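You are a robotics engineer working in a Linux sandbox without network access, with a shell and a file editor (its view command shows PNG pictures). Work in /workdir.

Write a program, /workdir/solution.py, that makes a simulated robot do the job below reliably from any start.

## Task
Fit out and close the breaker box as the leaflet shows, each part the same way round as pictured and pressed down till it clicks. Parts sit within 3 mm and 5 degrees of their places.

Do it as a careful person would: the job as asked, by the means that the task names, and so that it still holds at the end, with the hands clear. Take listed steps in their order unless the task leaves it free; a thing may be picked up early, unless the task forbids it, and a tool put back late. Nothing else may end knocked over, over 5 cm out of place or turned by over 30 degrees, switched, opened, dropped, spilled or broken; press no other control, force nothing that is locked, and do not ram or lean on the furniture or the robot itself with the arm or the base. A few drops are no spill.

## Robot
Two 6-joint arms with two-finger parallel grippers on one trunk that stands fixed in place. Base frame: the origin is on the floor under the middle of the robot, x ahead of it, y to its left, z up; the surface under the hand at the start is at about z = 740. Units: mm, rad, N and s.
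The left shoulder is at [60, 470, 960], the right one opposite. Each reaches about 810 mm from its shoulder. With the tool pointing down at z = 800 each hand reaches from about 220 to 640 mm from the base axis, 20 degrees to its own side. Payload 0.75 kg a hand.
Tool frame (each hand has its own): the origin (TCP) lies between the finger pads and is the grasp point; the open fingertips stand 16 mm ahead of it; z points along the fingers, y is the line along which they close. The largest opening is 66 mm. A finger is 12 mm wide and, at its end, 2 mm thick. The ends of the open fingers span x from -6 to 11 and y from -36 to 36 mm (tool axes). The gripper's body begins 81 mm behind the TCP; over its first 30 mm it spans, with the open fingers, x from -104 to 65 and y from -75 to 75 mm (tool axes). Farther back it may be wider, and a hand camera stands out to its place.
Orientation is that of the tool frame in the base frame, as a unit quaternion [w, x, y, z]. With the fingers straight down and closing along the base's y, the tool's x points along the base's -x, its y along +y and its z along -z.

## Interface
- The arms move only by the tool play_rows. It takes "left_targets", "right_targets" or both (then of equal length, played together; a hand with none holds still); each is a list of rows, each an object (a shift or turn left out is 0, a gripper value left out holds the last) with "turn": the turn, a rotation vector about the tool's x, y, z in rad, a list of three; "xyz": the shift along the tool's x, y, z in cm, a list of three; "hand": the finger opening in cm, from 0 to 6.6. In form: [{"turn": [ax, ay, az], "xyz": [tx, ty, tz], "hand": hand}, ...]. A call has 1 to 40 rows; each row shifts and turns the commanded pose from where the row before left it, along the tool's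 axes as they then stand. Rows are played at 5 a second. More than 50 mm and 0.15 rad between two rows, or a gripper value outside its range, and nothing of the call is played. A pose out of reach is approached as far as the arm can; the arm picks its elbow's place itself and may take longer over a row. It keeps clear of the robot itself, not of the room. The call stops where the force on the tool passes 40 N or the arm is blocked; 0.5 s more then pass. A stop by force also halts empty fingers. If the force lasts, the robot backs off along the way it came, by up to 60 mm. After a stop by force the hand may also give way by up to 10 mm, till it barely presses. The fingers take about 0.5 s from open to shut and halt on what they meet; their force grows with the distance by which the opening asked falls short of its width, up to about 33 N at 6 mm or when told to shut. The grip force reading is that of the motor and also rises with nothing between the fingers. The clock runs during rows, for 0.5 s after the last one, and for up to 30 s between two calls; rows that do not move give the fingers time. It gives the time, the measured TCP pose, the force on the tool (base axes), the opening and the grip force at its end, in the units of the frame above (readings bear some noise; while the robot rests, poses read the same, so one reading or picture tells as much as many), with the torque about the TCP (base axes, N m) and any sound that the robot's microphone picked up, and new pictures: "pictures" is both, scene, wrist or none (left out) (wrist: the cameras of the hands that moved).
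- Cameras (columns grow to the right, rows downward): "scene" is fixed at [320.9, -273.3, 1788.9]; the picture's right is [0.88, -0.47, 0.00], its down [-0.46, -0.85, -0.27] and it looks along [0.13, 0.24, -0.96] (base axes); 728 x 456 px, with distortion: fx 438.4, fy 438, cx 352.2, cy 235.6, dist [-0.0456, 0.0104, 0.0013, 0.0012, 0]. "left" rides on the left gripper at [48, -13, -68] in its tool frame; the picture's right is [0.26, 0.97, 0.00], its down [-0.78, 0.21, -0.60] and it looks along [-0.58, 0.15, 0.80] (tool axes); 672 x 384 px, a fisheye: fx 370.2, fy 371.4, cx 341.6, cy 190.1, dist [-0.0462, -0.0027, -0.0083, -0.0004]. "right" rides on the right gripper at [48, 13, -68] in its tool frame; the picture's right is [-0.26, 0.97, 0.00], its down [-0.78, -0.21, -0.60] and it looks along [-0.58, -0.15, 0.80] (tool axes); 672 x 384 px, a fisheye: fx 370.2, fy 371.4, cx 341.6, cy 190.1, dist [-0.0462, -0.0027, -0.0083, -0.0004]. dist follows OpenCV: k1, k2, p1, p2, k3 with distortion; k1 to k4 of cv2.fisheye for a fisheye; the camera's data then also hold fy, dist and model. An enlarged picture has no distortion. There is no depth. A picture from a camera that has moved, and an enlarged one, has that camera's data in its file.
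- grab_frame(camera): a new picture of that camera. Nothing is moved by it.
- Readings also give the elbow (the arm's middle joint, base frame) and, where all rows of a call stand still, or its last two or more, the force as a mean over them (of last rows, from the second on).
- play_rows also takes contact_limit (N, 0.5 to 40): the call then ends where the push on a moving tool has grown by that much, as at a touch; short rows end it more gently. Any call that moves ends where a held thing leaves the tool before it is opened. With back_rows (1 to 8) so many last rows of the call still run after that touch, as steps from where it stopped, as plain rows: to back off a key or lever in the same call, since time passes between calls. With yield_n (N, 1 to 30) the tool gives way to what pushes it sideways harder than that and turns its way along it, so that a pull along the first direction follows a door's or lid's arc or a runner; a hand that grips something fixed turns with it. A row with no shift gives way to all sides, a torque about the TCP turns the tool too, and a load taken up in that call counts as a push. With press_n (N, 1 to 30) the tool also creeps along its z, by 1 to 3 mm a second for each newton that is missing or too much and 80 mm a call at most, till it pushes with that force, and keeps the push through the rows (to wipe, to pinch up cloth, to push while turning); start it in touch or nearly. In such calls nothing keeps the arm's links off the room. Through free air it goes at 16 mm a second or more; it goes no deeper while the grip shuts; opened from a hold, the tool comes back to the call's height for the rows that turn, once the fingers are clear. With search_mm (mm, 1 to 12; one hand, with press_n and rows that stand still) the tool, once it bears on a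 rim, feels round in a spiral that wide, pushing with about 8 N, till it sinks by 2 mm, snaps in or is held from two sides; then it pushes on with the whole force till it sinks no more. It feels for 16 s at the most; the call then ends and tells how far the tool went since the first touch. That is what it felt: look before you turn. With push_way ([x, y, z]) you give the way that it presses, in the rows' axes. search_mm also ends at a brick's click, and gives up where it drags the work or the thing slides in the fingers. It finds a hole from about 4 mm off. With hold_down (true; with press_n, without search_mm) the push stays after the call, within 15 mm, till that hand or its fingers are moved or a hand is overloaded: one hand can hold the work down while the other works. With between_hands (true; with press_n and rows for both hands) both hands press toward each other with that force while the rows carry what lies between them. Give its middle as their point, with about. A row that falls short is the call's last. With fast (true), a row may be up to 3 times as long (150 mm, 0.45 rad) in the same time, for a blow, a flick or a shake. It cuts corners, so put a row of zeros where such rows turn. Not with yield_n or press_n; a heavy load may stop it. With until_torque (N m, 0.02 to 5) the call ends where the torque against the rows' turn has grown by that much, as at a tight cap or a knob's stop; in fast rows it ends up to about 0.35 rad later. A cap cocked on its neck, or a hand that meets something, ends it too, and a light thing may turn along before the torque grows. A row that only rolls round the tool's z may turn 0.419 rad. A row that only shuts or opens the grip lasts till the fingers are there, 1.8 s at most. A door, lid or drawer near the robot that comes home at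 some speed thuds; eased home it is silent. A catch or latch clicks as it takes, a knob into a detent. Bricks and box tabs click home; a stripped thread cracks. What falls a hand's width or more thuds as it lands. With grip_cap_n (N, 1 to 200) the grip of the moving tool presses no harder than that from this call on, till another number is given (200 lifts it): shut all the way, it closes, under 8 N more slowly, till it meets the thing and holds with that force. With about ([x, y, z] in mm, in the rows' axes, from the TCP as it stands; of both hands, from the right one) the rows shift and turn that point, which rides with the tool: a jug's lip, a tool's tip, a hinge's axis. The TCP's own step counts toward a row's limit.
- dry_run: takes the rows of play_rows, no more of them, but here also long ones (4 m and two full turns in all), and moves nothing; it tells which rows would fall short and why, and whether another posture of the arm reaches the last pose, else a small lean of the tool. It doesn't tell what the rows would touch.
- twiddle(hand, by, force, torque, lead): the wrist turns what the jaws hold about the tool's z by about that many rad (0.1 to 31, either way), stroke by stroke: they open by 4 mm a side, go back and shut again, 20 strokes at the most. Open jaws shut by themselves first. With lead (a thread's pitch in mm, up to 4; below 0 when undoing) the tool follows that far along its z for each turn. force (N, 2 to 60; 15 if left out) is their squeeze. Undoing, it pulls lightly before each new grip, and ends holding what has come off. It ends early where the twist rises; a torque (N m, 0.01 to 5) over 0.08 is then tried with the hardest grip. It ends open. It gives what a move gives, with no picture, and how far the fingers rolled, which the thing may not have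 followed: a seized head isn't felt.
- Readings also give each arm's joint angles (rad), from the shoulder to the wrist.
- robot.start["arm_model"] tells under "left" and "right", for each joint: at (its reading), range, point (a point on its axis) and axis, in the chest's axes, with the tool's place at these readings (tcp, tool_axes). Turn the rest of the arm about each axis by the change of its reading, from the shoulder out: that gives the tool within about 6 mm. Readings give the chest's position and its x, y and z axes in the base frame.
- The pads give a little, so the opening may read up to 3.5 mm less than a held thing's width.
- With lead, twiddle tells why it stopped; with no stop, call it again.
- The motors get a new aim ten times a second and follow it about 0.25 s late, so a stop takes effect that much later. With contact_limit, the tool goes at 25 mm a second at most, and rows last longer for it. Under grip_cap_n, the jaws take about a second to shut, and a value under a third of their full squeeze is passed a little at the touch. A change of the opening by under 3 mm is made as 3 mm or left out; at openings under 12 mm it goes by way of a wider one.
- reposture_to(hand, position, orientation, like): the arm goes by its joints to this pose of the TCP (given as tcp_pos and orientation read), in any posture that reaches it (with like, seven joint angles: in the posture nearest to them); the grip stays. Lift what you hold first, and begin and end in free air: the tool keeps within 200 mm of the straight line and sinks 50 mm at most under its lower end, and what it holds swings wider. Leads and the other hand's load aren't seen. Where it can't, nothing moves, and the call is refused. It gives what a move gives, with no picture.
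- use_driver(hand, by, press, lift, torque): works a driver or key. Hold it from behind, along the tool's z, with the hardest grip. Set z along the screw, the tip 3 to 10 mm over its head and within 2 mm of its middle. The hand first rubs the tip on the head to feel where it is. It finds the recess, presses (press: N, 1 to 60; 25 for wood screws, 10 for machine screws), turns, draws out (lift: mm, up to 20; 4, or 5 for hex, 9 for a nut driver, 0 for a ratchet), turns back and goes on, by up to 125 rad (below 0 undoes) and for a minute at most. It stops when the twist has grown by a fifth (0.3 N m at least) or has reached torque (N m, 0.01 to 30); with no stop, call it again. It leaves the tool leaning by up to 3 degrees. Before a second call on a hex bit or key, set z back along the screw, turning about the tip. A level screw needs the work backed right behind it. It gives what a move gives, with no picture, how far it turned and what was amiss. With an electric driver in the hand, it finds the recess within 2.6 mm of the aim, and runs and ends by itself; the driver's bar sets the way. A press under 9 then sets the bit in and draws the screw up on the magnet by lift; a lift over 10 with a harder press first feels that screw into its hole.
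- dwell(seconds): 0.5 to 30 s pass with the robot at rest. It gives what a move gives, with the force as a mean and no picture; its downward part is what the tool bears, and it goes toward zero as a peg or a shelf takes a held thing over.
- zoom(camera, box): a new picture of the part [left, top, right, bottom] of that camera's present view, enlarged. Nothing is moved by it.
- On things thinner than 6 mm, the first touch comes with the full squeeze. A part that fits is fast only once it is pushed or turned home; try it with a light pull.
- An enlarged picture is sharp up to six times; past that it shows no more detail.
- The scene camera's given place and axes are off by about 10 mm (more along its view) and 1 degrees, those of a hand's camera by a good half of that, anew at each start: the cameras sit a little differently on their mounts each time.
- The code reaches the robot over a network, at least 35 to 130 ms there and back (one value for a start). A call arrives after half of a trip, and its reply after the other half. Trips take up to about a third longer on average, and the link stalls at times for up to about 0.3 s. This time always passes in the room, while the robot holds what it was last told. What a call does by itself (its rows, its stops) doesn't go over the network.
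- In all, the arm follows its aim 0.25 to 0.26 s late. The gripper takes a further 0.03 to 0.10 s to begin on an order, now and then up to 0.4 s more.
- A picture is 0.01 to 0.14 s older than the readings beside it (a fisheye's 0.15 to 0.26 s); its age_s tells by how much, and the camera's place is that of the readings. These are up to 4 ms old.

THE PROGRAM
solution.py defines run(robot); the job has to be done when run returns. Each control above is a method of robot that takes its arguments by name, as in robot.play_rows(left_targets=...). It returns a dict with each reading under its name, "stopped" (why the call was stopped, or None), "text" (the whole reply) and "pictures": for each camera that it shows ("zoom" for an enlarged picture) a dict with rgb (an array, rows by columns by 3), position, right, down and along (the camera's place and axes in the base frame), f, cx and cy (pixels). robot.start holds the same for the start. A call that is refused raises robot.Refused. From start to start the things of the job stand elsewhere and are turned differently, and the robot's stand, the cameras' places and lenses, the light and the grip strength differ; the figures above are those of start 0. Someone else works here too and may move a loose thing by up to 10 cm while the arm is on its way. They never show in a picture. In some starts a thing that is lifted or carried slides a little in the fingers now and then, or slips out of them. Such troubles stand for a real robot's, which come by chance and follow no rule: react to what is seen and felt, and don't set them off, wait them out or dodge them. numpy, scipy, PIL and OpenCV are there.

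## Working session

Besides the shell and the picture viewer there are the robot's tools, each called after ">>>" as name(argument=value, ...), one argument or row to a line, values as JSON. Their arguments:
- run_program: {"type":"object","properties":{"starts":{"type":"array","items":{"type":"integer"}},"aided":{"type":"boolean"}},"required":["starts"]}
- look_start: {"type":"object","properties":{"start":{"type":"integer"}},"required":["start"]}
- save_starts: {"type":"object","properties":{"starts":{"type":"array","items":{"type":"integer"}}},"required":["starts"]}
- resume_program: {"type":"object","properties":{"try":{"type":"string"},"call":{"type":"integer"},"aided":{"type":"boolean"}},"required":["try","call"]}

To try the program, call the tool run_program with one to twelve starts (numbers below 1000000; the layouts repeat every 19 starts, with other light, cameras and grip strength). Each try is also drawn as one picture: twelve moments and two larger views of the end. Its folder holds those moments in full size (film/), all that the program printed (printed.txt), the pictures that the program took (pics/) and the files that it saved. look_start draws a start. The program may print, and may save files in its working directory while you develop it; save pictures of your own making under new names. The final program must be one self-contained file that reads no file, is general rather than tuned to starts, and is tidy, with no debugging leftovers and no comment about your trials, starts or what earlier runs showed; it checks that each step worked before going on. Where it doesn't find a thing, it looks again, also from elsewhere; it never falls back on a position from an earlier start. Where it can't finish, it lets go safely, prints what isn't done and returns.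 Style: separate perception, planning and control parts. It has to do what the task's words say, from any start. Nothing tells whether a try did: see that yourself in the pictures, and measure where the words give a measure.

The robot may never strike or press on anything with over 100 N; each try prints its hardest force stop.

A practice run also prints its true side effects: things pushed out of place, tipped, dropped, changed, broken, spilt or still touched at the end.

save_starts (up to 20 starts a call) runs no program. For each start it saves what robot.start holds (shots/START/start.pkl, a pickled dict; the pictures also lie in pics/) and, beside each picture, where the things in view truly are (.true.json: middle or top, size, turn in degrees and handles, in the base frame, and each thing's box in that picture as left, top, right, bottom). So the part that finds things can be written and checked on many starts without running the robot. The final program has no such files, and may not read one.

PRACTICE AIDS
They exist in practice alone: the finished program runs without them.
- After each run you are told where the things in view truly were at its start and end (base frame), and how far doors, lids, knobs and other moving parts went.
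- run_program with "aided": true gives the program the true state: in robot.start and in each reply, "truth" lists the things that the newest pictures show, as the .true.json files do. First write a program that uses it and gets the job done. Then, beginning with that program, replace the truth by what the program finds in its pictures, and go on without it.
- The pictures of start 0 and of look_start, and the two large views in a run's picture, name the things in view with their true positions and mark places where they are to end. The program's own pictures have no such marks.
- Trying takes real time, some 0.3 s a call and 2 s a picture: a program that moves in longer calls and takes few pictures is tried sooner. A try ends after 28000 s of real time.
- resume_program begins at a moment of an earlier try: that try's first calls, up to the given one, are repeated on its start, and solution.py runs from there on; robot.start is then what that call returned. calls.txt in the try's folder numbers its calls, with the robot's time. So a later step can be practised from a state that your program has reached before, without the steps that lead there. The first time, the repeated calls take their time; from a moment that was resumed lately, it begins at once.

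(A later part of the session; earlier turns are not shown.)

>>> run_program(
  starts=[286,287,288,289,290,291,292,294],
  aided=true,
)

```text
start 286: the program ran to its end; ended at 1297 s after 947 calls; force stops 0; side effects: none; picture: runs/061_start286/film.png
truly, at the start (base frame, mm): neutral bar middle [480.0, -185.0, 763.0], turned -90.0 degrees; earth bar middle [480.0, -280.0, 763.0], turned -90.0 degrees; cable entry middle [418.0, -165.0, 757.0], turned -90.0 degrees; cable entry middle [375.0, -41.0, 753.0], turned -163.0 degrees; red-lever main switch middle [615.0, 365.0, 783.0], turned -90.0 degrees; blue-lever safety switch middle [667.0, 286.0, 766.0], turned 29.0 degrees; orange-lever breaker middle [475.0, 300.0, 783.0], turned -90.0 degrees; black-lever breaker middle [475.0, 400.0, 783.0], turned -90.0 degrees; black-lever breaker middle [475.0, 250.0, 783.0], turned -90.0 degrees; green-lever breaker middle [475.0, 350.0, 783.0], turned -90.0 degrees; green-lever breaker middle [475.0, 200.0, 783.0], turned -90.0 degrees; comb busbar middle [428.0, 20.0, 763.0], turned -90.0 degrees; front cover middle [610.0, -260.0, 778.0], turned -90.0 degrees; blanking plate middle [367.0, -291.0, 746.0], turned 173.0 degrees; blanking plate middle [401.0, -365.0, 754.0], turned 41.0 degrees; breaker box board middle [540.0, 20.0, 748.0], turned -90.0 degrees
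truly, at the end (base frame, mm): neutral bar middle [480.0, -185.0, 763.0], turned -90.0 degrees; earth bar middle [480.0, -280.0, 763.0], turned -90.0 degrees; cable entry middle [418.0, -165.0, 757.0], turned -90.0 degrees; cable entry middle [374.0, -41.0, 753.0], turned -164.0 degrees; red-lever main switch middle [596.0, 100.0, 790.0], turned -90.0 degrees; blue-lever safety switch middle [596.0, 64.0, 789.0], turned -90.0 degrees; orange-lever breaker middle [596.0, 38.0, 789.0], turned -90.0 degrees; black-lever breaker middle [596.0, 19.0, 790.0], turned -90.0 degrees; black-lever breaker middle [596.0, 1.0, 789.0], turned -90.0 degrees; green-lever breaker middle [596.0, -17.0, 789.0], turned -91.0 degrees; green-lever breaker middle [596.0, -35.0, 790.0], turned -91.0 degrees; comb busbar middle [429.0, 20.0, 763.0], turned -90.0 degrees; front cover middle [610.0, -260.0, 778.0], turned -90.0 degrees; blanking plate middle [367.0, -291.0, 746.0], turned 173.0 degrees; blanking plate middle [401.0, -365.0, 754.0], turned 41.0 degrees; brown carton left bottom flap middle [433.0, -875.0, 748.0], turned to 0.0 degrees (shut 90.0, open 0.0)
truly, parts that move: brown carton left bottom flap turns from 90 (shut) to 0 (open) degrees: 0 at the start, 0 to 0 on the way, 0 at the end
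Setback: the left arm was stopped: stopped in row 6 (left hand): the held thing left the tool; the commanded pose is now the measured one
Setback: HOOK upset
Setback: the black breaker had to be pushed free
Setback: the right arm was stopped: stopped in row 6 (right hand): the held thing left the tool; the commanded pose is now the measured one
Not done: fitting the cable entry, fitting the cable entry, fitting the neutral bar, fitting the earth bar, fitting the busbar, fitting the cover, fitting the blanking plate, fitting the blanking plate

start 287: the program ran to its end; ended at 795 s after 507 calls; force stops 0; side effects: none; picture: runs/061_start287/film.png
truly, at the start (base frame, mm): neutral bar middle [331.0, -188.0, 754.0], turned -26.0 degrees; earth bar middle [380.0, -330.0, 763.0], turned -90.0 degrees; cable entry middle [343.0, -301.0, 755.0], turned 138.0 degrees; cable entry middle [286.0, -302.0, 755.0], turned 13.0 degrees; red-lever main switch middle [515.0, 315.0, 783.0], turned -90.0 degrees; blue-lever safety switch middle [612.0, 195.0, 764.0], turned 0.0 degrees; orange-lever breaker middle [375.0, 250.0, 783.0], turned -90.0 degrees; black-lever breaker middle [375.0, 350.0, 783.0], turned -90.0 degrees; black-lever breaker middle [375.0, 200.0, 783.0], turned -90.0 degrees; green-lever breaker middle [375.0, 300.0, 783.0], turned -90.0 degrees; green-lever breaker middle [375.0, 150.0, 783.0], turned -90.0 degrees; comb busbar middle [328.0, -30.0, 763.0], turned -90.0 degrees; front cover middle [510.0, -310.0, 778.0], turned -90.0 degrees; blanking plate middle [318.0, -355.0, 754.0], turned -90.0 degrees; blanking plate middle [349.0, -422.0, 754.0], turned -172.0 degrees; breaker box board middle [440.0, -30.0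, 748.0], turned -90.0 degrees
truly, at the end (base frame, mm): neutral bar middle [331.0, -188.0, 754.0], turned -26.0 degrees; earth bar middle [380.0, -330.0, 763.0], turned -90.0 degrees; cable entry middle [343.0, -301.0, 755.0], turned 138.0 degrees; cable entry middle [286.0, -302.0, 755.0], turned 13.0 degrees; red-lever main switch middle [495.0, 51.0, 790.0], turned -90.0 degrees; blue-lever safety switch middle [495.0, 15.0, 789.0], turned -90.0 degrees; orange-lever breaker middle [495.0, -12.0, 790.0], turned -91.0 degrees; black-lever breaker middle [494.0, -30.0, 790.0], turned -91.0 degrees; black-lever breaker middle [494.0, -48.0, 790.0], turned -90.0 degrees; green-lever breaker middle [494.0, -84.0, 790.0], turned -90.0 degrees; green-lever breaker middle [494.0, -66.0, 790.0], turned -90.0 degrees; comb busbar middle [329.0, -30.0, 763.0], turned -90.0 degrees; front cover middle [510.0, -310.0, 778.0], turned -90.0 degrees; blanking plate middle [318.0, -355.0, 754.0], turned -90.0 degrees; blanking plate middle [349.0, -422.0, 754.0], turned -172.0 degrees; blue work t-shirt middle [473.0, 563.0, 788.0], its own corners (two of the hem, then the upper outer ends) [[464.0, 657.0, 747.0], [492.0, 553.0, 746.0], [343.0, 643.0, 756.0], [532.0, 632.0, 745.0]], the middle of its top edge [440.0, 452.0, 748.0], 12% lying open
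Setback: HOOK upset
Not done: fitting the cable entry, fitting the cable entry, fitting the neutral bar, fitting the earth bar, fitting the busbar, fitting the cover, fitting the blanking plate, fitting the blanking plate

start 288: the program ran to its end; ended at 1336 s after 940 calls; force stops 0; side effects: none; picture: runs/061_start288/film.png
truly, at the start (base frame, mm): neutral bar middle [321.0, -77.0, 750.0], turned -88.0 degrees; earth bar middle [430.0, -330.0, 763.0], turned -90.0 degrees; cable entry middle [368.0, -215.0, 757.0], turned -90.0 degrees; cable entry middle [424.0, -183.0, 755.0], turned 176.0 degrees; red-lever main switch middle [660.0, 320.0, 764.0], turned 0.0 degrees; blue-lever safety switch middle [667.0, 135.0, 763.0], turned 0.0 degrees; orange-lever breaker middle [425.0, 250.0, 783.0], turned -90.0 degrees; black-lever breaker middle [425.0, 350.0, 783.0], turned -90.0 degrees; black-lever breaker middle [425.0, 200.0, 783.0], turned -90.0 degrees; green-lever breaker middle [425.0, 300.0, 783.0], turned -90.0 degrees; green-lever breaker middle [425.0, 150.0, 783.0], turned -90.0 degrees; comb busbar middle [378.0, -30.0, 763.0], turned -90.0 degrees; front cover middle [560.0, -310.0, 778.0], turned -90.0 degrees; blanking plate middle [368.0, -355.0, 754.0], turned -90.0 degrees; blanking plate middle [428.0, -417.0, 754.0], turned -123.0 degrees; breaker box board middle [490.0, -30.0, 748.0], turned -90.0 degrees
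truly, at the end (base frame, mm): neutral bar middle [319.0, -77.0, 750.0], turned -90.0 degrees; earth bar middle [430.0, -330.0, 763.0], turned -90.0 degrees; cable entry middle [368.0, -215.0, 757.0], turned -90.0 degrees; cable entry middle [424.0, -183.0, 755.0], turned 176.0 degrees; red-lever main switch middle [545.0, 52.0, 790.0], turned -89.0 degrees; blue-lever safety switch middle [545.0, 16.0, 790.0], turned -90.0 degrees; orange-lever breaker middle [546.0, -11.0, 790.0], turned -90.0 degrees; black-lever breaker middle [546.0, -29.0, 790.0], turned -90.0 degrees; black-lever breaker middle [546.0, -47.0, 790.0], turned -90.0 degrees; green-lever breaker middle [546.0, -65.0, 790.0], turned -90.0 degrees; green-lever breaker middle [546.0, -83.0, 790.0], turned -90.0 degrees; comb busbar middle [379.0, -30.0, 763.0], turned -90.0 degrees; front cover middle [560.0, -310.0, 778.0], turned -90.0 degrees; blanking plate middle [368.0, -355.0, 754.0], turned -90.0 degrees; blanking plate middle [428.0, -417.0, 754.0], turned -123.0 degrees; brown carton left bottom flap middle [383.0, -925.0, 748.0], turned to 0.0 degrees (shut 90.0, open 0.0)
truly, parts that move: brown carton left bottom flap turns from 90 (shut) to 0 (open) degrees: 0 at the start, 0 to 0 on the way, 0 at the end
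Setback: HOOK upset
Setback: the black breaker is not where it was
Setback: the black breaker is not where it was
Setback: the black breaker is not where it was
Setback: the black breaker is not where it was
Not done: fitting the cable entry, fitting the cable entry, fitting the neutral bar, fitting the earth bar, fitting the busbar, fitting the cover, fitting the blanking plate, fitting the blanking plate

start 289: the program ran to its end; ended at 1182 s after 1095 calls; force stops 0; side effects: none; picture: runs/061_start289/film.png
truly, at the start (base frame, mm): neutral bar middle [380.0, -135.0, 763.0], turned -90.0 degrees; earth bar middle [380.0, -230.0, 763.0], turned -90.0 degrees; cable entry middle [318.0, -115.0, 757.0], turned -90.0 degrees; cable entry middle [318.0, -180.0, 757.0], turned -90.0 degrees; red-lever main switch middle [589.0, 411.0, 766.0], turned -14.0 degrees; blue-lever safety switch middle [580.0, 299.0, 766.0], turned 47.0 degrees; orange-lever breaker middle [375.0, 350.0, 783.0], turned -90.0 degrees; black-lever breaker middle [375.0, 450.0, 783.0], turned -90.0 degrees; black-lever breaker middle [375.0, 300.0, 783.0], turned -90.0 degrees; green-lever breaker middle [375.0, 400.0, 783.0], turned -90.0 degrees; green-lever breaker middle [375.0, 250.0, 783.0], turned -90.0 degrees; comb busbar middle [328.0, 70.0, 763.0], turned -90.0 degrees; front cover middle [567.0, -268.0, 776.0], turned -95.0 degrees; blanking plate middle [318.0, -255.0, 754.0], turned -90.0 degrees; blanking plate middle [289.0, -330.0, 754.0], turned -15.0 degrees; breaker box board middle [440.0, 70.0, 748.0], turned -90.0 degrees
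truly, at the end (base frame, mm): neutral bar middle [380.0, -135.0, 763.0], turned -90.0 degrees; earth bar middle [380.0, -230.0, 763.0], turned -90.0 degrees; cable entry middle [318.0, -115.0, 757.0], turned -90.0 degrees; cable entry middle [318.0, -180.0, 757.0], turned -90.0 degrees; red-lever main switch middle [495.0, 152.0, 790.0], turned -90.0 degrees; blue-lever safety switch middle [495.0, 116.0, 790.0], turned -90.0 degrees; orange-lever breaker middle [375.0, 372.0, 772.0], turned -90.0 degrees; black-lever breaker middle [362.0, 293.0, 776.0], turned -90.0 degrees; black-lever breaker middle [375.0, 321.0, 775.0], turned -90.0 degrees; green-lever breaker middle [375.0, 426.0, 765.0], turned -90.0 degrees; green-lever breaker middle [375.0, 222.0, 762.0], turned 90.0 degrees; comb busbar middle [329.0, 70.0, 763.0], turned -90.0 degrees; front cover middle [567.0, -268.0, 776.0], turned -95.0 degrees; blanking plate middle [318.0, -255.0, 754.0], turned -90.0 degrees; blanking plate middle [289.0, -330.0, 754.0], turned -15.0 degrees; brown carton left bottom flap middle [333.0, -825.0, 748.0], turned to 0.0 degrees (shut 90.0, open 0.0)
truly, parts that move: brown carton left bottom flap turns from 90 (shut) to 0 (open) degrees: 0 at the start, 0 to 0 on the way, 0 at the end
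Setback: HOOK upset
Setback: the fingers did not take hold as planned
Setback: the orange breaker is not where it was
Setback: the orange breaker is not where it was
Setback: the orange breaker is not where it was
Setback: the orange breaker is not where it was
Setback: the orange breaker is not where it was
Giving up: too many setbacks.
Not done: fitting the cable entry, fitting the cable entry, fitting the neutral bar, fitting the earth bar, fitting the orange breaker, fitting the black breaker, fitting the black breaker, fitting the green breaker, fitting the green breaker, fitting the busbar, fitting the cover, fitting the blanking plate, fitting the blanking plate

start 290: the program ran to its end; ended at 812 s after 571 calls; force stops 0; side effects: none; picture: runs/061_start290/film.png
truly, at the start (base frame, mm): neutral bar middle [480.0, -185.0, 763.0], turned -90.0 degrees; earth bar middle [491.0, -258.0, 754.0], turned -167.0 degrees; cable entry middle [418.0, -165.0, 757.0], turned -90.0 degrees; cable entry middle [368.0, -145.0, 752.0], turned 56.0 degrees; red-lever main switch middle [615.0, 365.0, 783.0], turned -90.0 degrees; blue-lever safety switch middle [712.0, 250.0, 764.0], turned 5.0 degrees; orange-lever breaker middle [475.0, 300.0, 783.0], turned -90.0 degrees; black-lever breaker middle [475.0, 400.0, 783.0], turned -90.0 degrees; black-lever breaker middle [475.0, 250.0, 783.0], turned -90.0 degrees; green-lever breaker middle [475.0, 350.0, 783.0], turned -90.0 degrees; green-lever breaker middle [475.0, 200.0, 783.0], turned -90.0 degrees; comb busbar middle [428.0, 20.0, 763.0], turned -90.0 degrees; front cover middle [610.0, -260.0, 778.0], turned -90.0 degrees; blanking plate middle [418.0, -305.0, 754.0],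 turned -90.0 degrees; blanking plate middle [369.0, -374.0, 751.0], turned 58.0 degrees; breaker box board middle [540.0, 20.0, 748.0], turned -90.0 degrees
truly, at the end (base frame, mm): neutral bar middle [480.0, -185.0, 763.0], turned -90.0 degrees; earth bar middle [492.0, -258.0, 754.0], turned -167.0 degrees; cable entry middle [418.0, -165.0, 757.0], turned -90.0 degrees; cable entry middle [367.0, -145.0, 751.0], turned 57.0 degrees; red-lever main switch middle [596.0, 100.0, 790.0], turned -90.0 degrees; blue-lever safety switch middle [596.0, 64.0, 790.0], turned -90.0 degrees; orange-lever breaker middle [597.0, 37.0, 789.0], turned -90.0 degrees; black-lever breaker middle [596.0, 19.0, 790.0], turned -91.0 degrees; black-lever breaker middle [596.0, 1.0, 790.0], turned -90.0 degrees; green-lever breaker middle [596.0, -35.0, 790.0], turned -90.0 degrees; green-lever breaker middle [596.0, -17.0, 790.0], turned -90.0 degrees; comb busbar middle [428.0, 20.0, 763.0], turned -90.0 degrees; front cover middle [610.0, -260.0, 778.0], turned -90.0 degrees; blanking plate middle [418.0, -305.0, 754.0], turned -90.0 degrees; blanking plate middle [369.0, -374.0, 751.0], turned 58.0 degrees; brown carton left bottom flap middle [433.0, -875.0, 748.0], turned to 0.0 degrees (shut 90.0, open 0.0)
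truly, parts that move: brown carton left bottom flap turns from 90 (shut) to 0 (open) degrees: 0 at the start, 0 to 0 on the way, 0 at the end
Setback: HOOK upset
Not done: fitting the cable entry, fitting the cable entry, fitting the neutral bar, fitting the earth bar, fitting the busbar, fitting the cover, fitting the blanking plate, fitting the blanking plate

start 291: the program ran to its end; ended at 796 s after 581 calls; force stops 0; side effects: none; picture: runs/061_start291/film.png
truly, at the start (base frame, mm): neutral bar middle [380.0, -135.0, 763.0], turned -90.0 degrees; earth bar middle [380.0, -230.0, 763.0], turned -90.0 degrees; cable entry middle [318.0, -115.0, 757.0], turned -90.0 degrees; cable entry middle [318.0, -180.0, 757.0], turned -90.0 degrees; red-lever main switch middle [515.0, 415.0, 783.0], turned -90.0 degrees; blue-lever safety switch middle [578.0, 324.0, 766.0], turned -8.0 degrees; orange-lever breaker middle [375.0, 350.0, 783.0], turned -90.0 degrees; black-lever breaker middle [375.0, 450.0, 783.0], turned -90.0 degrees; black-lever breaker middle [375.0, 300.0, 783.0], turned -90.0 degrees; green-lever breaker middle [375.0, 400.0, 783.0], turned -90.0 degrees; green-lever breaker middle [375.0, 250.0, 783.0], turned -90.0 degrees; comb busbar middle [328.0, 70.0, 763.0], turned -90.0 degrees; front cover middle [510.0, -210.0, 778.0], turned -90.0 degrees; blanking plate middle [318.0, -255.0, 754.0], turned -90.0 degrees; blanking plate middle [306.0, -337.0, 754.0], turned -123.0 degrees; breaker box board middle [440.0, 70.0, 748.0], turned -90.0 degrees
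truly, at the end (base frame, mm): neutral bar middle [380.0, -135.0, 763.0], turned -90.0 degrees; earth bar middle [380.0, -230.0, 763.0], turned -90.0 degrees; cable entry middle [318.0, -115.0, 757.0], turned -90.0 degrees; cable entry middle [318.0, -180.0, 757.0], turned -90.0 degrees; red-lever main switch middle [494.0, 152.0, 790.0], turned -90.0 degrees; blue-lever safety switch middle [494.0, 116.0, 790.0], turned -90.0 degrees; orange-lever breaker middle [494.0, 89.0, 790.0], turned -90.0 degrees; black-lever breaker middle [494.0, 53.0, 790.0], turned -91.0 degrees; black-lever breaker middle [494.0, 71.0, 790.0], turned -90.0 degrees; green-lever breaker middle [494.0, 35.0, 789.0], turned -90.0 degrees; green-lever breaker middle [494.0, 17.0, 790.0], turned -90.0 degrees; comb busbar middle [328.0, 71.0, 763.0], turned -90.0 degrees; front cover middle [510.0, -210.0, 778.0], turned -90.0 degrees; blanking plate middle [318.0, -255.0, 754.0], turned -90.0 degrees; blanking plate middle [306.0, -337.0, 754.0], turned -123.0 degrees; brown carton left bottom flap middle [333.0, -825.0, 748.0], turned to 0.0 degrees (shut 90.0, open 0.0)
truly, parts that move: brown carton left bottom flap turns from 90 (shut) to 0 (open) degrees: 0 at the start, 0 to 0 on the way, 0 at the end
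Setback: HOOK upset
Setback: the orange breaker is not where it was
Setback: the orange breaker is not where it was
Setback: the orange breaker is not where it was
Setback: the orange breaker is not where it was
Not done: fitting the cable entry, fitting the cable entry, fitting the neutral bar, fitting the earth bar, fitting the busbar, fitting the cover, fitting the blanking plate, fitting the blanking plate

start 292: the program ran to its end; ended at 557 s after 437 calls; force stops 0; side effects: none; picture: runs/061_start292/film.png
truly, at the start (base frame, mm): neutral bar middle [380.0, -285.0, 763.0], turned -90.0 degrees; earth bar middle [380.0, -380.0, 763.0], turned -90.0 degrees; cable entry middle [318.0, -265.0, 757.0], turned -90.0 degrees; cable entry middle [318.0, -330.0, 757.0], turned -90.0 degrees; red-lever main switch middle [542.0, 244.0, 786.0], turned -32.0 degrees; blue-lever safety switch middle [583.0, 130.0, 766.0], turned 35.0 degrees; orange-lever breaker middle [375.0, 200.0, 783.0], turned -90.0 degrees; black-lever breaker middle [375.0, 300.0, 783.0], turned -90.0 degrees; black-lever breaker middle [375.0, 150.0, 783.0], turned -90.0 degrees; green-lever breaker middle [375.0, 250.0, 783.0], turned -90.0 degrees; green-lever breaker middle [375.0, 100.0, 783.0], turned -90.0 degrees; comb busbar middle [329.0, -80.0, 763.0], turned -90.0 degrees; front cover middle [510.0, -360.0, 778.0], turned -90.0 degrees; blanking plate middle [318.0, -405.0, 754.0], turned -90.0 degrees; blanking plate middle [342.0, -496.0, 752.0], turned -61.0 degrees; breaker box board middle [440.0, -80.0, 748.0], turned -90.0 degrees
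truly, at the end (base frame, mm): neutral bar middle [380.0, -285.0, 763.0], turned -90.0 degrees; earth bar middle [380.0, -380.0, 763.0], turned -90.0 degrees; cable entry middle [318.0, -265.0, 757.0], turned -90.0 degrees; cable entry middle [318.0, -330.0, 757.0], turned -90.0 degrees; red-lever main switch middle [542.0, 244.0, 786.0], turned -32.0 degrees; blue-lever safety switch middle [583.0, 130.0, 766.0], turned 35.0 degrees; orange-lever breaker middle [375.0, 200.0, 783.0], turned -90.0 degrees; black-lever breaker middle [375.0, 300.0, 783.0], turned -90.0 degrees; black-lever breaker middle [375.0, 150.0, 783.0], turned -90.0 degrees; green-lever breaker middle [375.0, 250.0, 783.0], turned -90.0 degrees; green-lever breaker middle [375.0, 100.0, 783.0], turned -90.0 degrees; comb busbar middle [329.0, -80.0, 763.0], turned -90.0 degrees; front cover middle [510.0, -360.0, 778.0], turned -90.0 degrees; blanking plate middle [318.0, -405.0, 754.0], turned -90.0 degrees; blanking plate middle [342.0, -496.0, 752.0], turned -61.0 degrees; red tape gun middle [454.0, -781.0, 769.0], turned 10.0 degrees
Setback: the main switch is not where it was
Setback: the main switch is not where it was
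Setback: no main switch is to be seen
Setback: the main switch is not where it was
Setback: the main switch is not where it was
Setback: no main switch is to be seen
Setback: the main switch is not where it was
Giving up: too many setbacks.
Not done: fitting the cable entry, fitting the cable entry, fitting the neutral bar, fitting the earth bar, fitting the main switch, fitting the safety switch, fitting the orange breaker, fitting the black breaker, fitting the black breaker, fitting the green breaker, fitting the green breaker, fitting the busbar, fitting the cover, fitting the blanking plate, fitting the blanking plate

start 294: the program ran to its end; ended at 381 s after 351 calls; force stops 0; side effects: none; picture: runs/061_start294/film.png
truly, at the start (base frame, mm): neutral bar middle [466.0, -137.0, 754.0], turned -16.0 degrees; earth bar middle [480.0, -280.0, 763.0], turned -90.0 degrees; cable entry middle [367.0, -78.0, 747.0], turned 84.0 degrees; cable entry middle [410.0, -253.0, 755.0], turned 151.0 degrees; red-lever main switch middle [689.0, 369.0, 766.0], turned -9.0 degrees; blue-lever safety switch middle [683.0, 236.0, 766.0], turned -12.0 degrees; orange-lever breaker middle [475.0, 300.0, 783.0], turned -90.0 degrees; black-lever breaker middle [475.0, 400.0, 783.0], turned -90.0 degrees; black-lever breaker middle [475.0, 250.0, 783.0], turned -90.0 degrees; green-lever breaker middle [475.0, 350.0, 783.0], turned -90.0 degrees; green-lever breaker middle [475.0, 200.0, 783.0], turned -90.0 degrees; comb busbar middle [428.0, 20.0, 763.0], turned -90.0 degrees; front cover middle [668.0, -272.0, 778.0], turned -95.0 degrees; blanking plate middle [418.0, -305.0, 754.0], turned -90.0 degrees; blanking plate middle [407.0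, -401.0, 751.0], turned -147.0 degrees; breaker box board middle [540.0, 20.0, 748.0], turned -90.0 degrees
truly, at the end (base frame, mm): neutral bar middle [464.0, -137.0, 754.0], turned -16.0 degrees; earth bar middle [477.0, -280.0, 763.0], turned -90.0 degrees; cable entry middle [367.0, -78.0, 747.0], turned 85.0 degrees; cable entry middle [407.0, -253.0, 755.0], turned 151.0 degrees; red-lever main switch middle [686.0, 369.0, 766.0], turned -9.0 degrees; blue-lever safety switch middle [680.0, 236.0, 766.0], turned -12.0 degrees; orange-lever breaker middle [473.0, 300.0, 783.0], turned -90.0 degrees; black-lever breaker middle [473.0, 400.0, 783.0], turned -90.0 degrees; black-lever breaker middle [472.0, 250.0, 783.0], turned -90.0 degrees; green-lever breaker middle [473.0, 350.0, 783.0], turned -90.0 degrees; green-lever breaker middle [472.0, 200.0, 783.0], turned -90.0 degrees; comb busbar middle [426.0, 21.0, 763.0], turned -90.0 degrees; front cover middle [665.0, -272.0, 778.0], turned -95.0 degrees; blanking plate middle [415.0, -305.0, 754.0], turned -90.0 degrees; blanking plate middle [405.0, -401.0, 751.0], turned -144.0 degrees; brown carton left bottom flap middle [433.0, -875.0, 748.0], turned to 0.0 degrees (shut 90.0, open 0.0)
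truly, parts that move: brown carton left bottom flap turns from 90 (shut) to 0 (open) degrees: 0 at the start, 0 to 0 on the way, 0 at the end
Setback: the base does not go where it should
Setback: there is no hold on the base
Setback: there is no hold on the base
Setback: there is no hold on the base
Setback: there is no hold on the base
Setback: there is no hold on the base
Setback: there is no hold on the base
Giving up: too many setbacks.
Setback: there is no hold on the base
Setback: there is no hold on the base
Setback: there is no hold on the base
Setback: there is no hold on the base
Not done: fitting the cable entry, fitting the cable entry, fitting the neutral bar, fitting the earth bar, fitting the main switch, fitting the safety switch, fitting the orange breaker, fitting the black breaker, fitting the black breaker, fitting the green breaker, fitting the green breaker, fitting the busbar, fitting the cover, fitting the blanking plate, fitting the blanking plate
```

```bash
cd /workdir && ls && cat lg.sh && ls -d */061* 2>/dev/null; cp -r src bak/src061; cat tmp/hooktopple.py
```

```text
armfit.py
armfit0.py
armfit1.py
ba.py
ba2.py
bak
base0.py
dev.py
ed.py
exp0.py
fake.py
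fitfric.py
jl.py
lg.sh
lib.py
mk.sh
mkdev.sh
mkexp.sh
mkfinal.py
mont.py
old
pic.sh
pics
rp.py
runs
shots
solution.py
src
start0
t1.py
t10.py
t2.py
t3.py
t4.py
t7.py
t8.py
t9.py
tmp
util.py
#!/bin/sh
# lg.sh run from to [grep -v pattern]
awk -v a=$2 -v b=$3 '{n=($1=="!!")?$2:$1} n+0>=a && n+0<=b' runs/$1/log.txt | grep -vE "${4:-XXXX}|stops so far" | sed -E 's/ +/ /g; s/\[ /[/g; s/ \]/]/g; s/\.([] ])/\1/g' | cut -c1-150
runs/061_start286
runs/061_start287
runs/061_start288
runs/061_start289
runs/061_start290
runs/061_start291
runs/061_start292
runs/061_start294
real_prepare=Job.prepare
def prepare(s):
    real_prepare(s); sc,h=s.scene,s.hands; k=int(os.getcwd().split('start')[1]); rng=np.random.default_rng(k)
    s.open_lines={l:v for l,v in s.open_lines.items() if 'breaker' in l[0].name or 'switch' in l[0].name}
    real_line=s.do_line; done=[]
    def upset():
        arm=sc.arms[0]
        if k%3==0:
            way=rng.choice([-1,1]); y=280-way*rng.choice([25,125] if way>0 else [25,75,-25])
            tool=leaning_tool(np.array([-65+rng.uniform(-10,10),y,52.]),0,0,0)
            hh=h.hover(arm,tool,0); h.look(arm); arm.settle(shifted(tool,hh*Z),TIP,(2,2,5),4); arm.glide(tool,6); done.append(1)
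            arm.glide(shifted(tool,way*55*Y),6); arm.glide(shifted(tool,way*50*Y+70*Z),8)
        else:
            shape=[ORANGE_BREAKER,BLACK_BREAKER,GREEN_BREAKER][rng.integers(3)]
            tr=plan_fitting(sc,[l for l in LEAFLET if l[0] is shape][0],sc.base.local); part=tr.part; arm=h.pick(part,tr).arm
            to=np.array([-65+rng.uniform(-20,30),rng.uniform(170,340),rng.uniform(110,125)])
            arm.glide(shifted(arm.tool,(to-part.middle)*Z),8); arm.glide(shifted(arm.tool,to-part.middle),10); done.append(1)
            s.handled.add(part); part.attach(None); arm.load=None; arm.grip(arm.opening+20)
        raise Setback('HOOK upset')
    DEV['upset']=(upset,done)
real_do=Job.do_line
def do_line(s,line):
    upset,done=DEV['upset']
    if line[0] is ORANGE_BREAKER and not done: upset()
    real_do(s,line)
Job.prepare=prepare; Job.do_line=do_line; Job.ATTEMPTS=7
```

```bash
cd /workdir && ./lg.sh 061_start292 1 120 | cut -c1-220
```

```text
10 board 0.24 0.26 0.27 0.35 0.41
18 board? 0.38 0.38 [0.3 0.1 -0] 0.02
19 base? 0.51 0.48 [-0.1 -0.1 -0] <base [55 -0 19] t0> v19
20 fit [0.8] [0.9] [1] [1] 0.66
21 fit [1] [0.9] [0.9] [1] 0.59
22 fit [0.9] [0.9] [1] [1] 0.54
23 fit [0.9] [0.8] [0.9] [0.9] 0.54
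24 fit [0.9] [0.9] [1] [0.9] 0.57
25 fit [0.9] [0.9] [1] [0.9] 0.57
26 fit [0.9] [0.1] [1] [0.9] 0.55
27 fit [1] [0.9] [0.9] [0.9] 0.42
28 fit [0.9] [1] [1] [0.9] 0.58
29 fit [0.9] [1] [1] [0.9] 0.59
30 fit [1] [1] [0.9] [0.9] 0.58
31 fit [0.9] [0.9] [0.9] [1] 0.40
32 fit [1] [0.7] [0.7] [0] 0.12
33 fit [1] [0.7] [0.7] [0] 0.11
34 fit [1] [0.7] [0.7] [0] 0.14
35 fit [1] [0.8] [0.8] [1] 0.33
36 fit [1] [0.9] [0.9] [1] 0.34
37 fit [1] [0.8] [0.8] [0] 0.10
38 fit [0.9] [0.9] [0.9] [1] 0.41
39 fit [0.9] [0.9] [0.9] [1] 0.42
40 fit [1] [1] [1] [1] 0.56
41 fit [1] [1] [1] [1] 0.57
41 survey v41 <cover [70 -280 31] t0/0 err [-0.2 0.1 1] dy-0> <main sw [102 324 35] t1/0 err [0.4 0.1 -2.7] dy-0> <safety [143 210 18] t90/90 err [-0.
45 fingers left 0.42 2 [6 9.2 1.8]
45 glance left 0.48 1005 [-5.9 -2.9 -11.4] base [55.3 -0.1 0] [-0 -0 0.1]
48 fingers left 0.51 1 [6 9.1 1.9]
48 glance left 0.49 992 [-2 -1.3 0.7] base [55.3 0.2 -0] [0 0 0.1]
51 fingers left 0.43 1 [6.4 9.3 1.9]
51 glance left 0.53 1124 [-0.7 -1 -0.1] base [55.1 -0.1 -0] [-0 0 0.1]
54 glance left 0.51 461 [0.5 0.2 0.1] base [55.2 -0.2 -0] [-0 0 0.1]
57 travel left [-0.3 -0.7 1.2] reach 372.29
61 fingers right 0.44 2 [1.4 -3.8 2.4]
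61 glance right 0.47 999 [-5 -1.7 -15.9] base [55.1 0 -0] [-0 0.1 -0]
64 fingers right 0.50 1 [1.3 -3.8 2.4]
64 glance right 0.48 1163 [-0.3 0.7 -0.5] base [55.4 -0.5 -0.1] [-0 0.1 -0.1]
67 fingers right 0.47 1 [1.3 -3.9 2.4]
67 glance right 0.51 1170 [-0.6 0.7 -0] base [55.2 -0 -0.1] [-0 0.1 -0.1]
70 glance right 0.55 242 [-2.3 -0.7 -1] base [55.4 -0.1 -0.1] [-0 0.1 -0.2]
70 station costs [0 0 3 1 1 1 1 1 1 1 1 1 1 1 1] [0 0 1 1 1 1 1 1 1 1 1 1 1 1 1] [0 0 1 0 1 1 1 1 1 1 1 1 1 1 1] [0 0 1 0 0 0 1 1 1 1 1 1 1 1 1] [2 2 
70 ===== t=114 real=124 cpu=22 mem=251 main switch
72 base? 0.53 0.49 [-0.5 0.1 -0] <base [55 -0 19] t0> v72
74 travel right [-0.9 0.8 1.2] reach 371.23
77 travel left [1 -1.5 0.4] reach 543.65
79 glance left 0.54 109 [-1.2 -0.8 -0.6] base [55.4 -0.1 -0.1] [-0 0.1 -0.2]
79 fit [0.7 1] [0.6 0.9] [1 0.9] [0.7 1] 0.42
79 fit [0.9] [0.9] [0.9] [0.5] 0.21
79 absent <main sw [102 324 35] t1/0 err [0.4 0.1 -2.7] dy-0> v79
79 SETBACK the main switch is not where it was 
85 travel left [0.6 -0 2.4] reach 372.85
93 board? 0.48 0.48 [0.2 0.1 -0] 0.00
94 base? 0.53 0.48 [-0.5 0.1 -0] <base [55 -0 19] t0> v94
95 fit [1] [0.9] [0.9] [1] 0.60
95 survey v95 <cover [70 -280 31] t0/0 err [-0.2 0.1 1] dy-0> <safety [143 210 18] t90/90 err [-0.3 -0.1 -0]> <orange [-65 280 35] t0/0 err [-0.2 -0.2
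97 base? 0.52 0.49 [-0.5 0.1 -0] <base [55 -0 19] t0> v97
100 travel left [0.3 -0.9 -0.6] reach 544.02
102 glance left 0.54 109 [-0.1 0.1 0.5] base [55.4 -0.1 -0.1] [-0 0.1 -0.2]
102 fit [0.7 1] [0.7 0.9] [1 0.9] [0.7 1] 0.42
102 fit [0.9] [0.9] [0.9] [0.5] 0.20
102 absent <main sw [102 324 35] t1/0 err [0.4 0.1 -2.7] dy-0> v102
102 SETBACK the main switch is not where it was 
108 travel left [0.3 0 1.8] reach 373.01
116 board? 0.48 0.48 [0.2 0.1 -0] 0.00
117 base? 0.53 0.49 [-0.5 0.1 -0] <base [55 -0 19] t0> v117
118 fit [1] [0.9] [0.9] [1] 0.59
119 fit [1] [0.9] [0.9] [1] 0.59
120 fit [1] [0.9] [0.9] [1] 0.59
```

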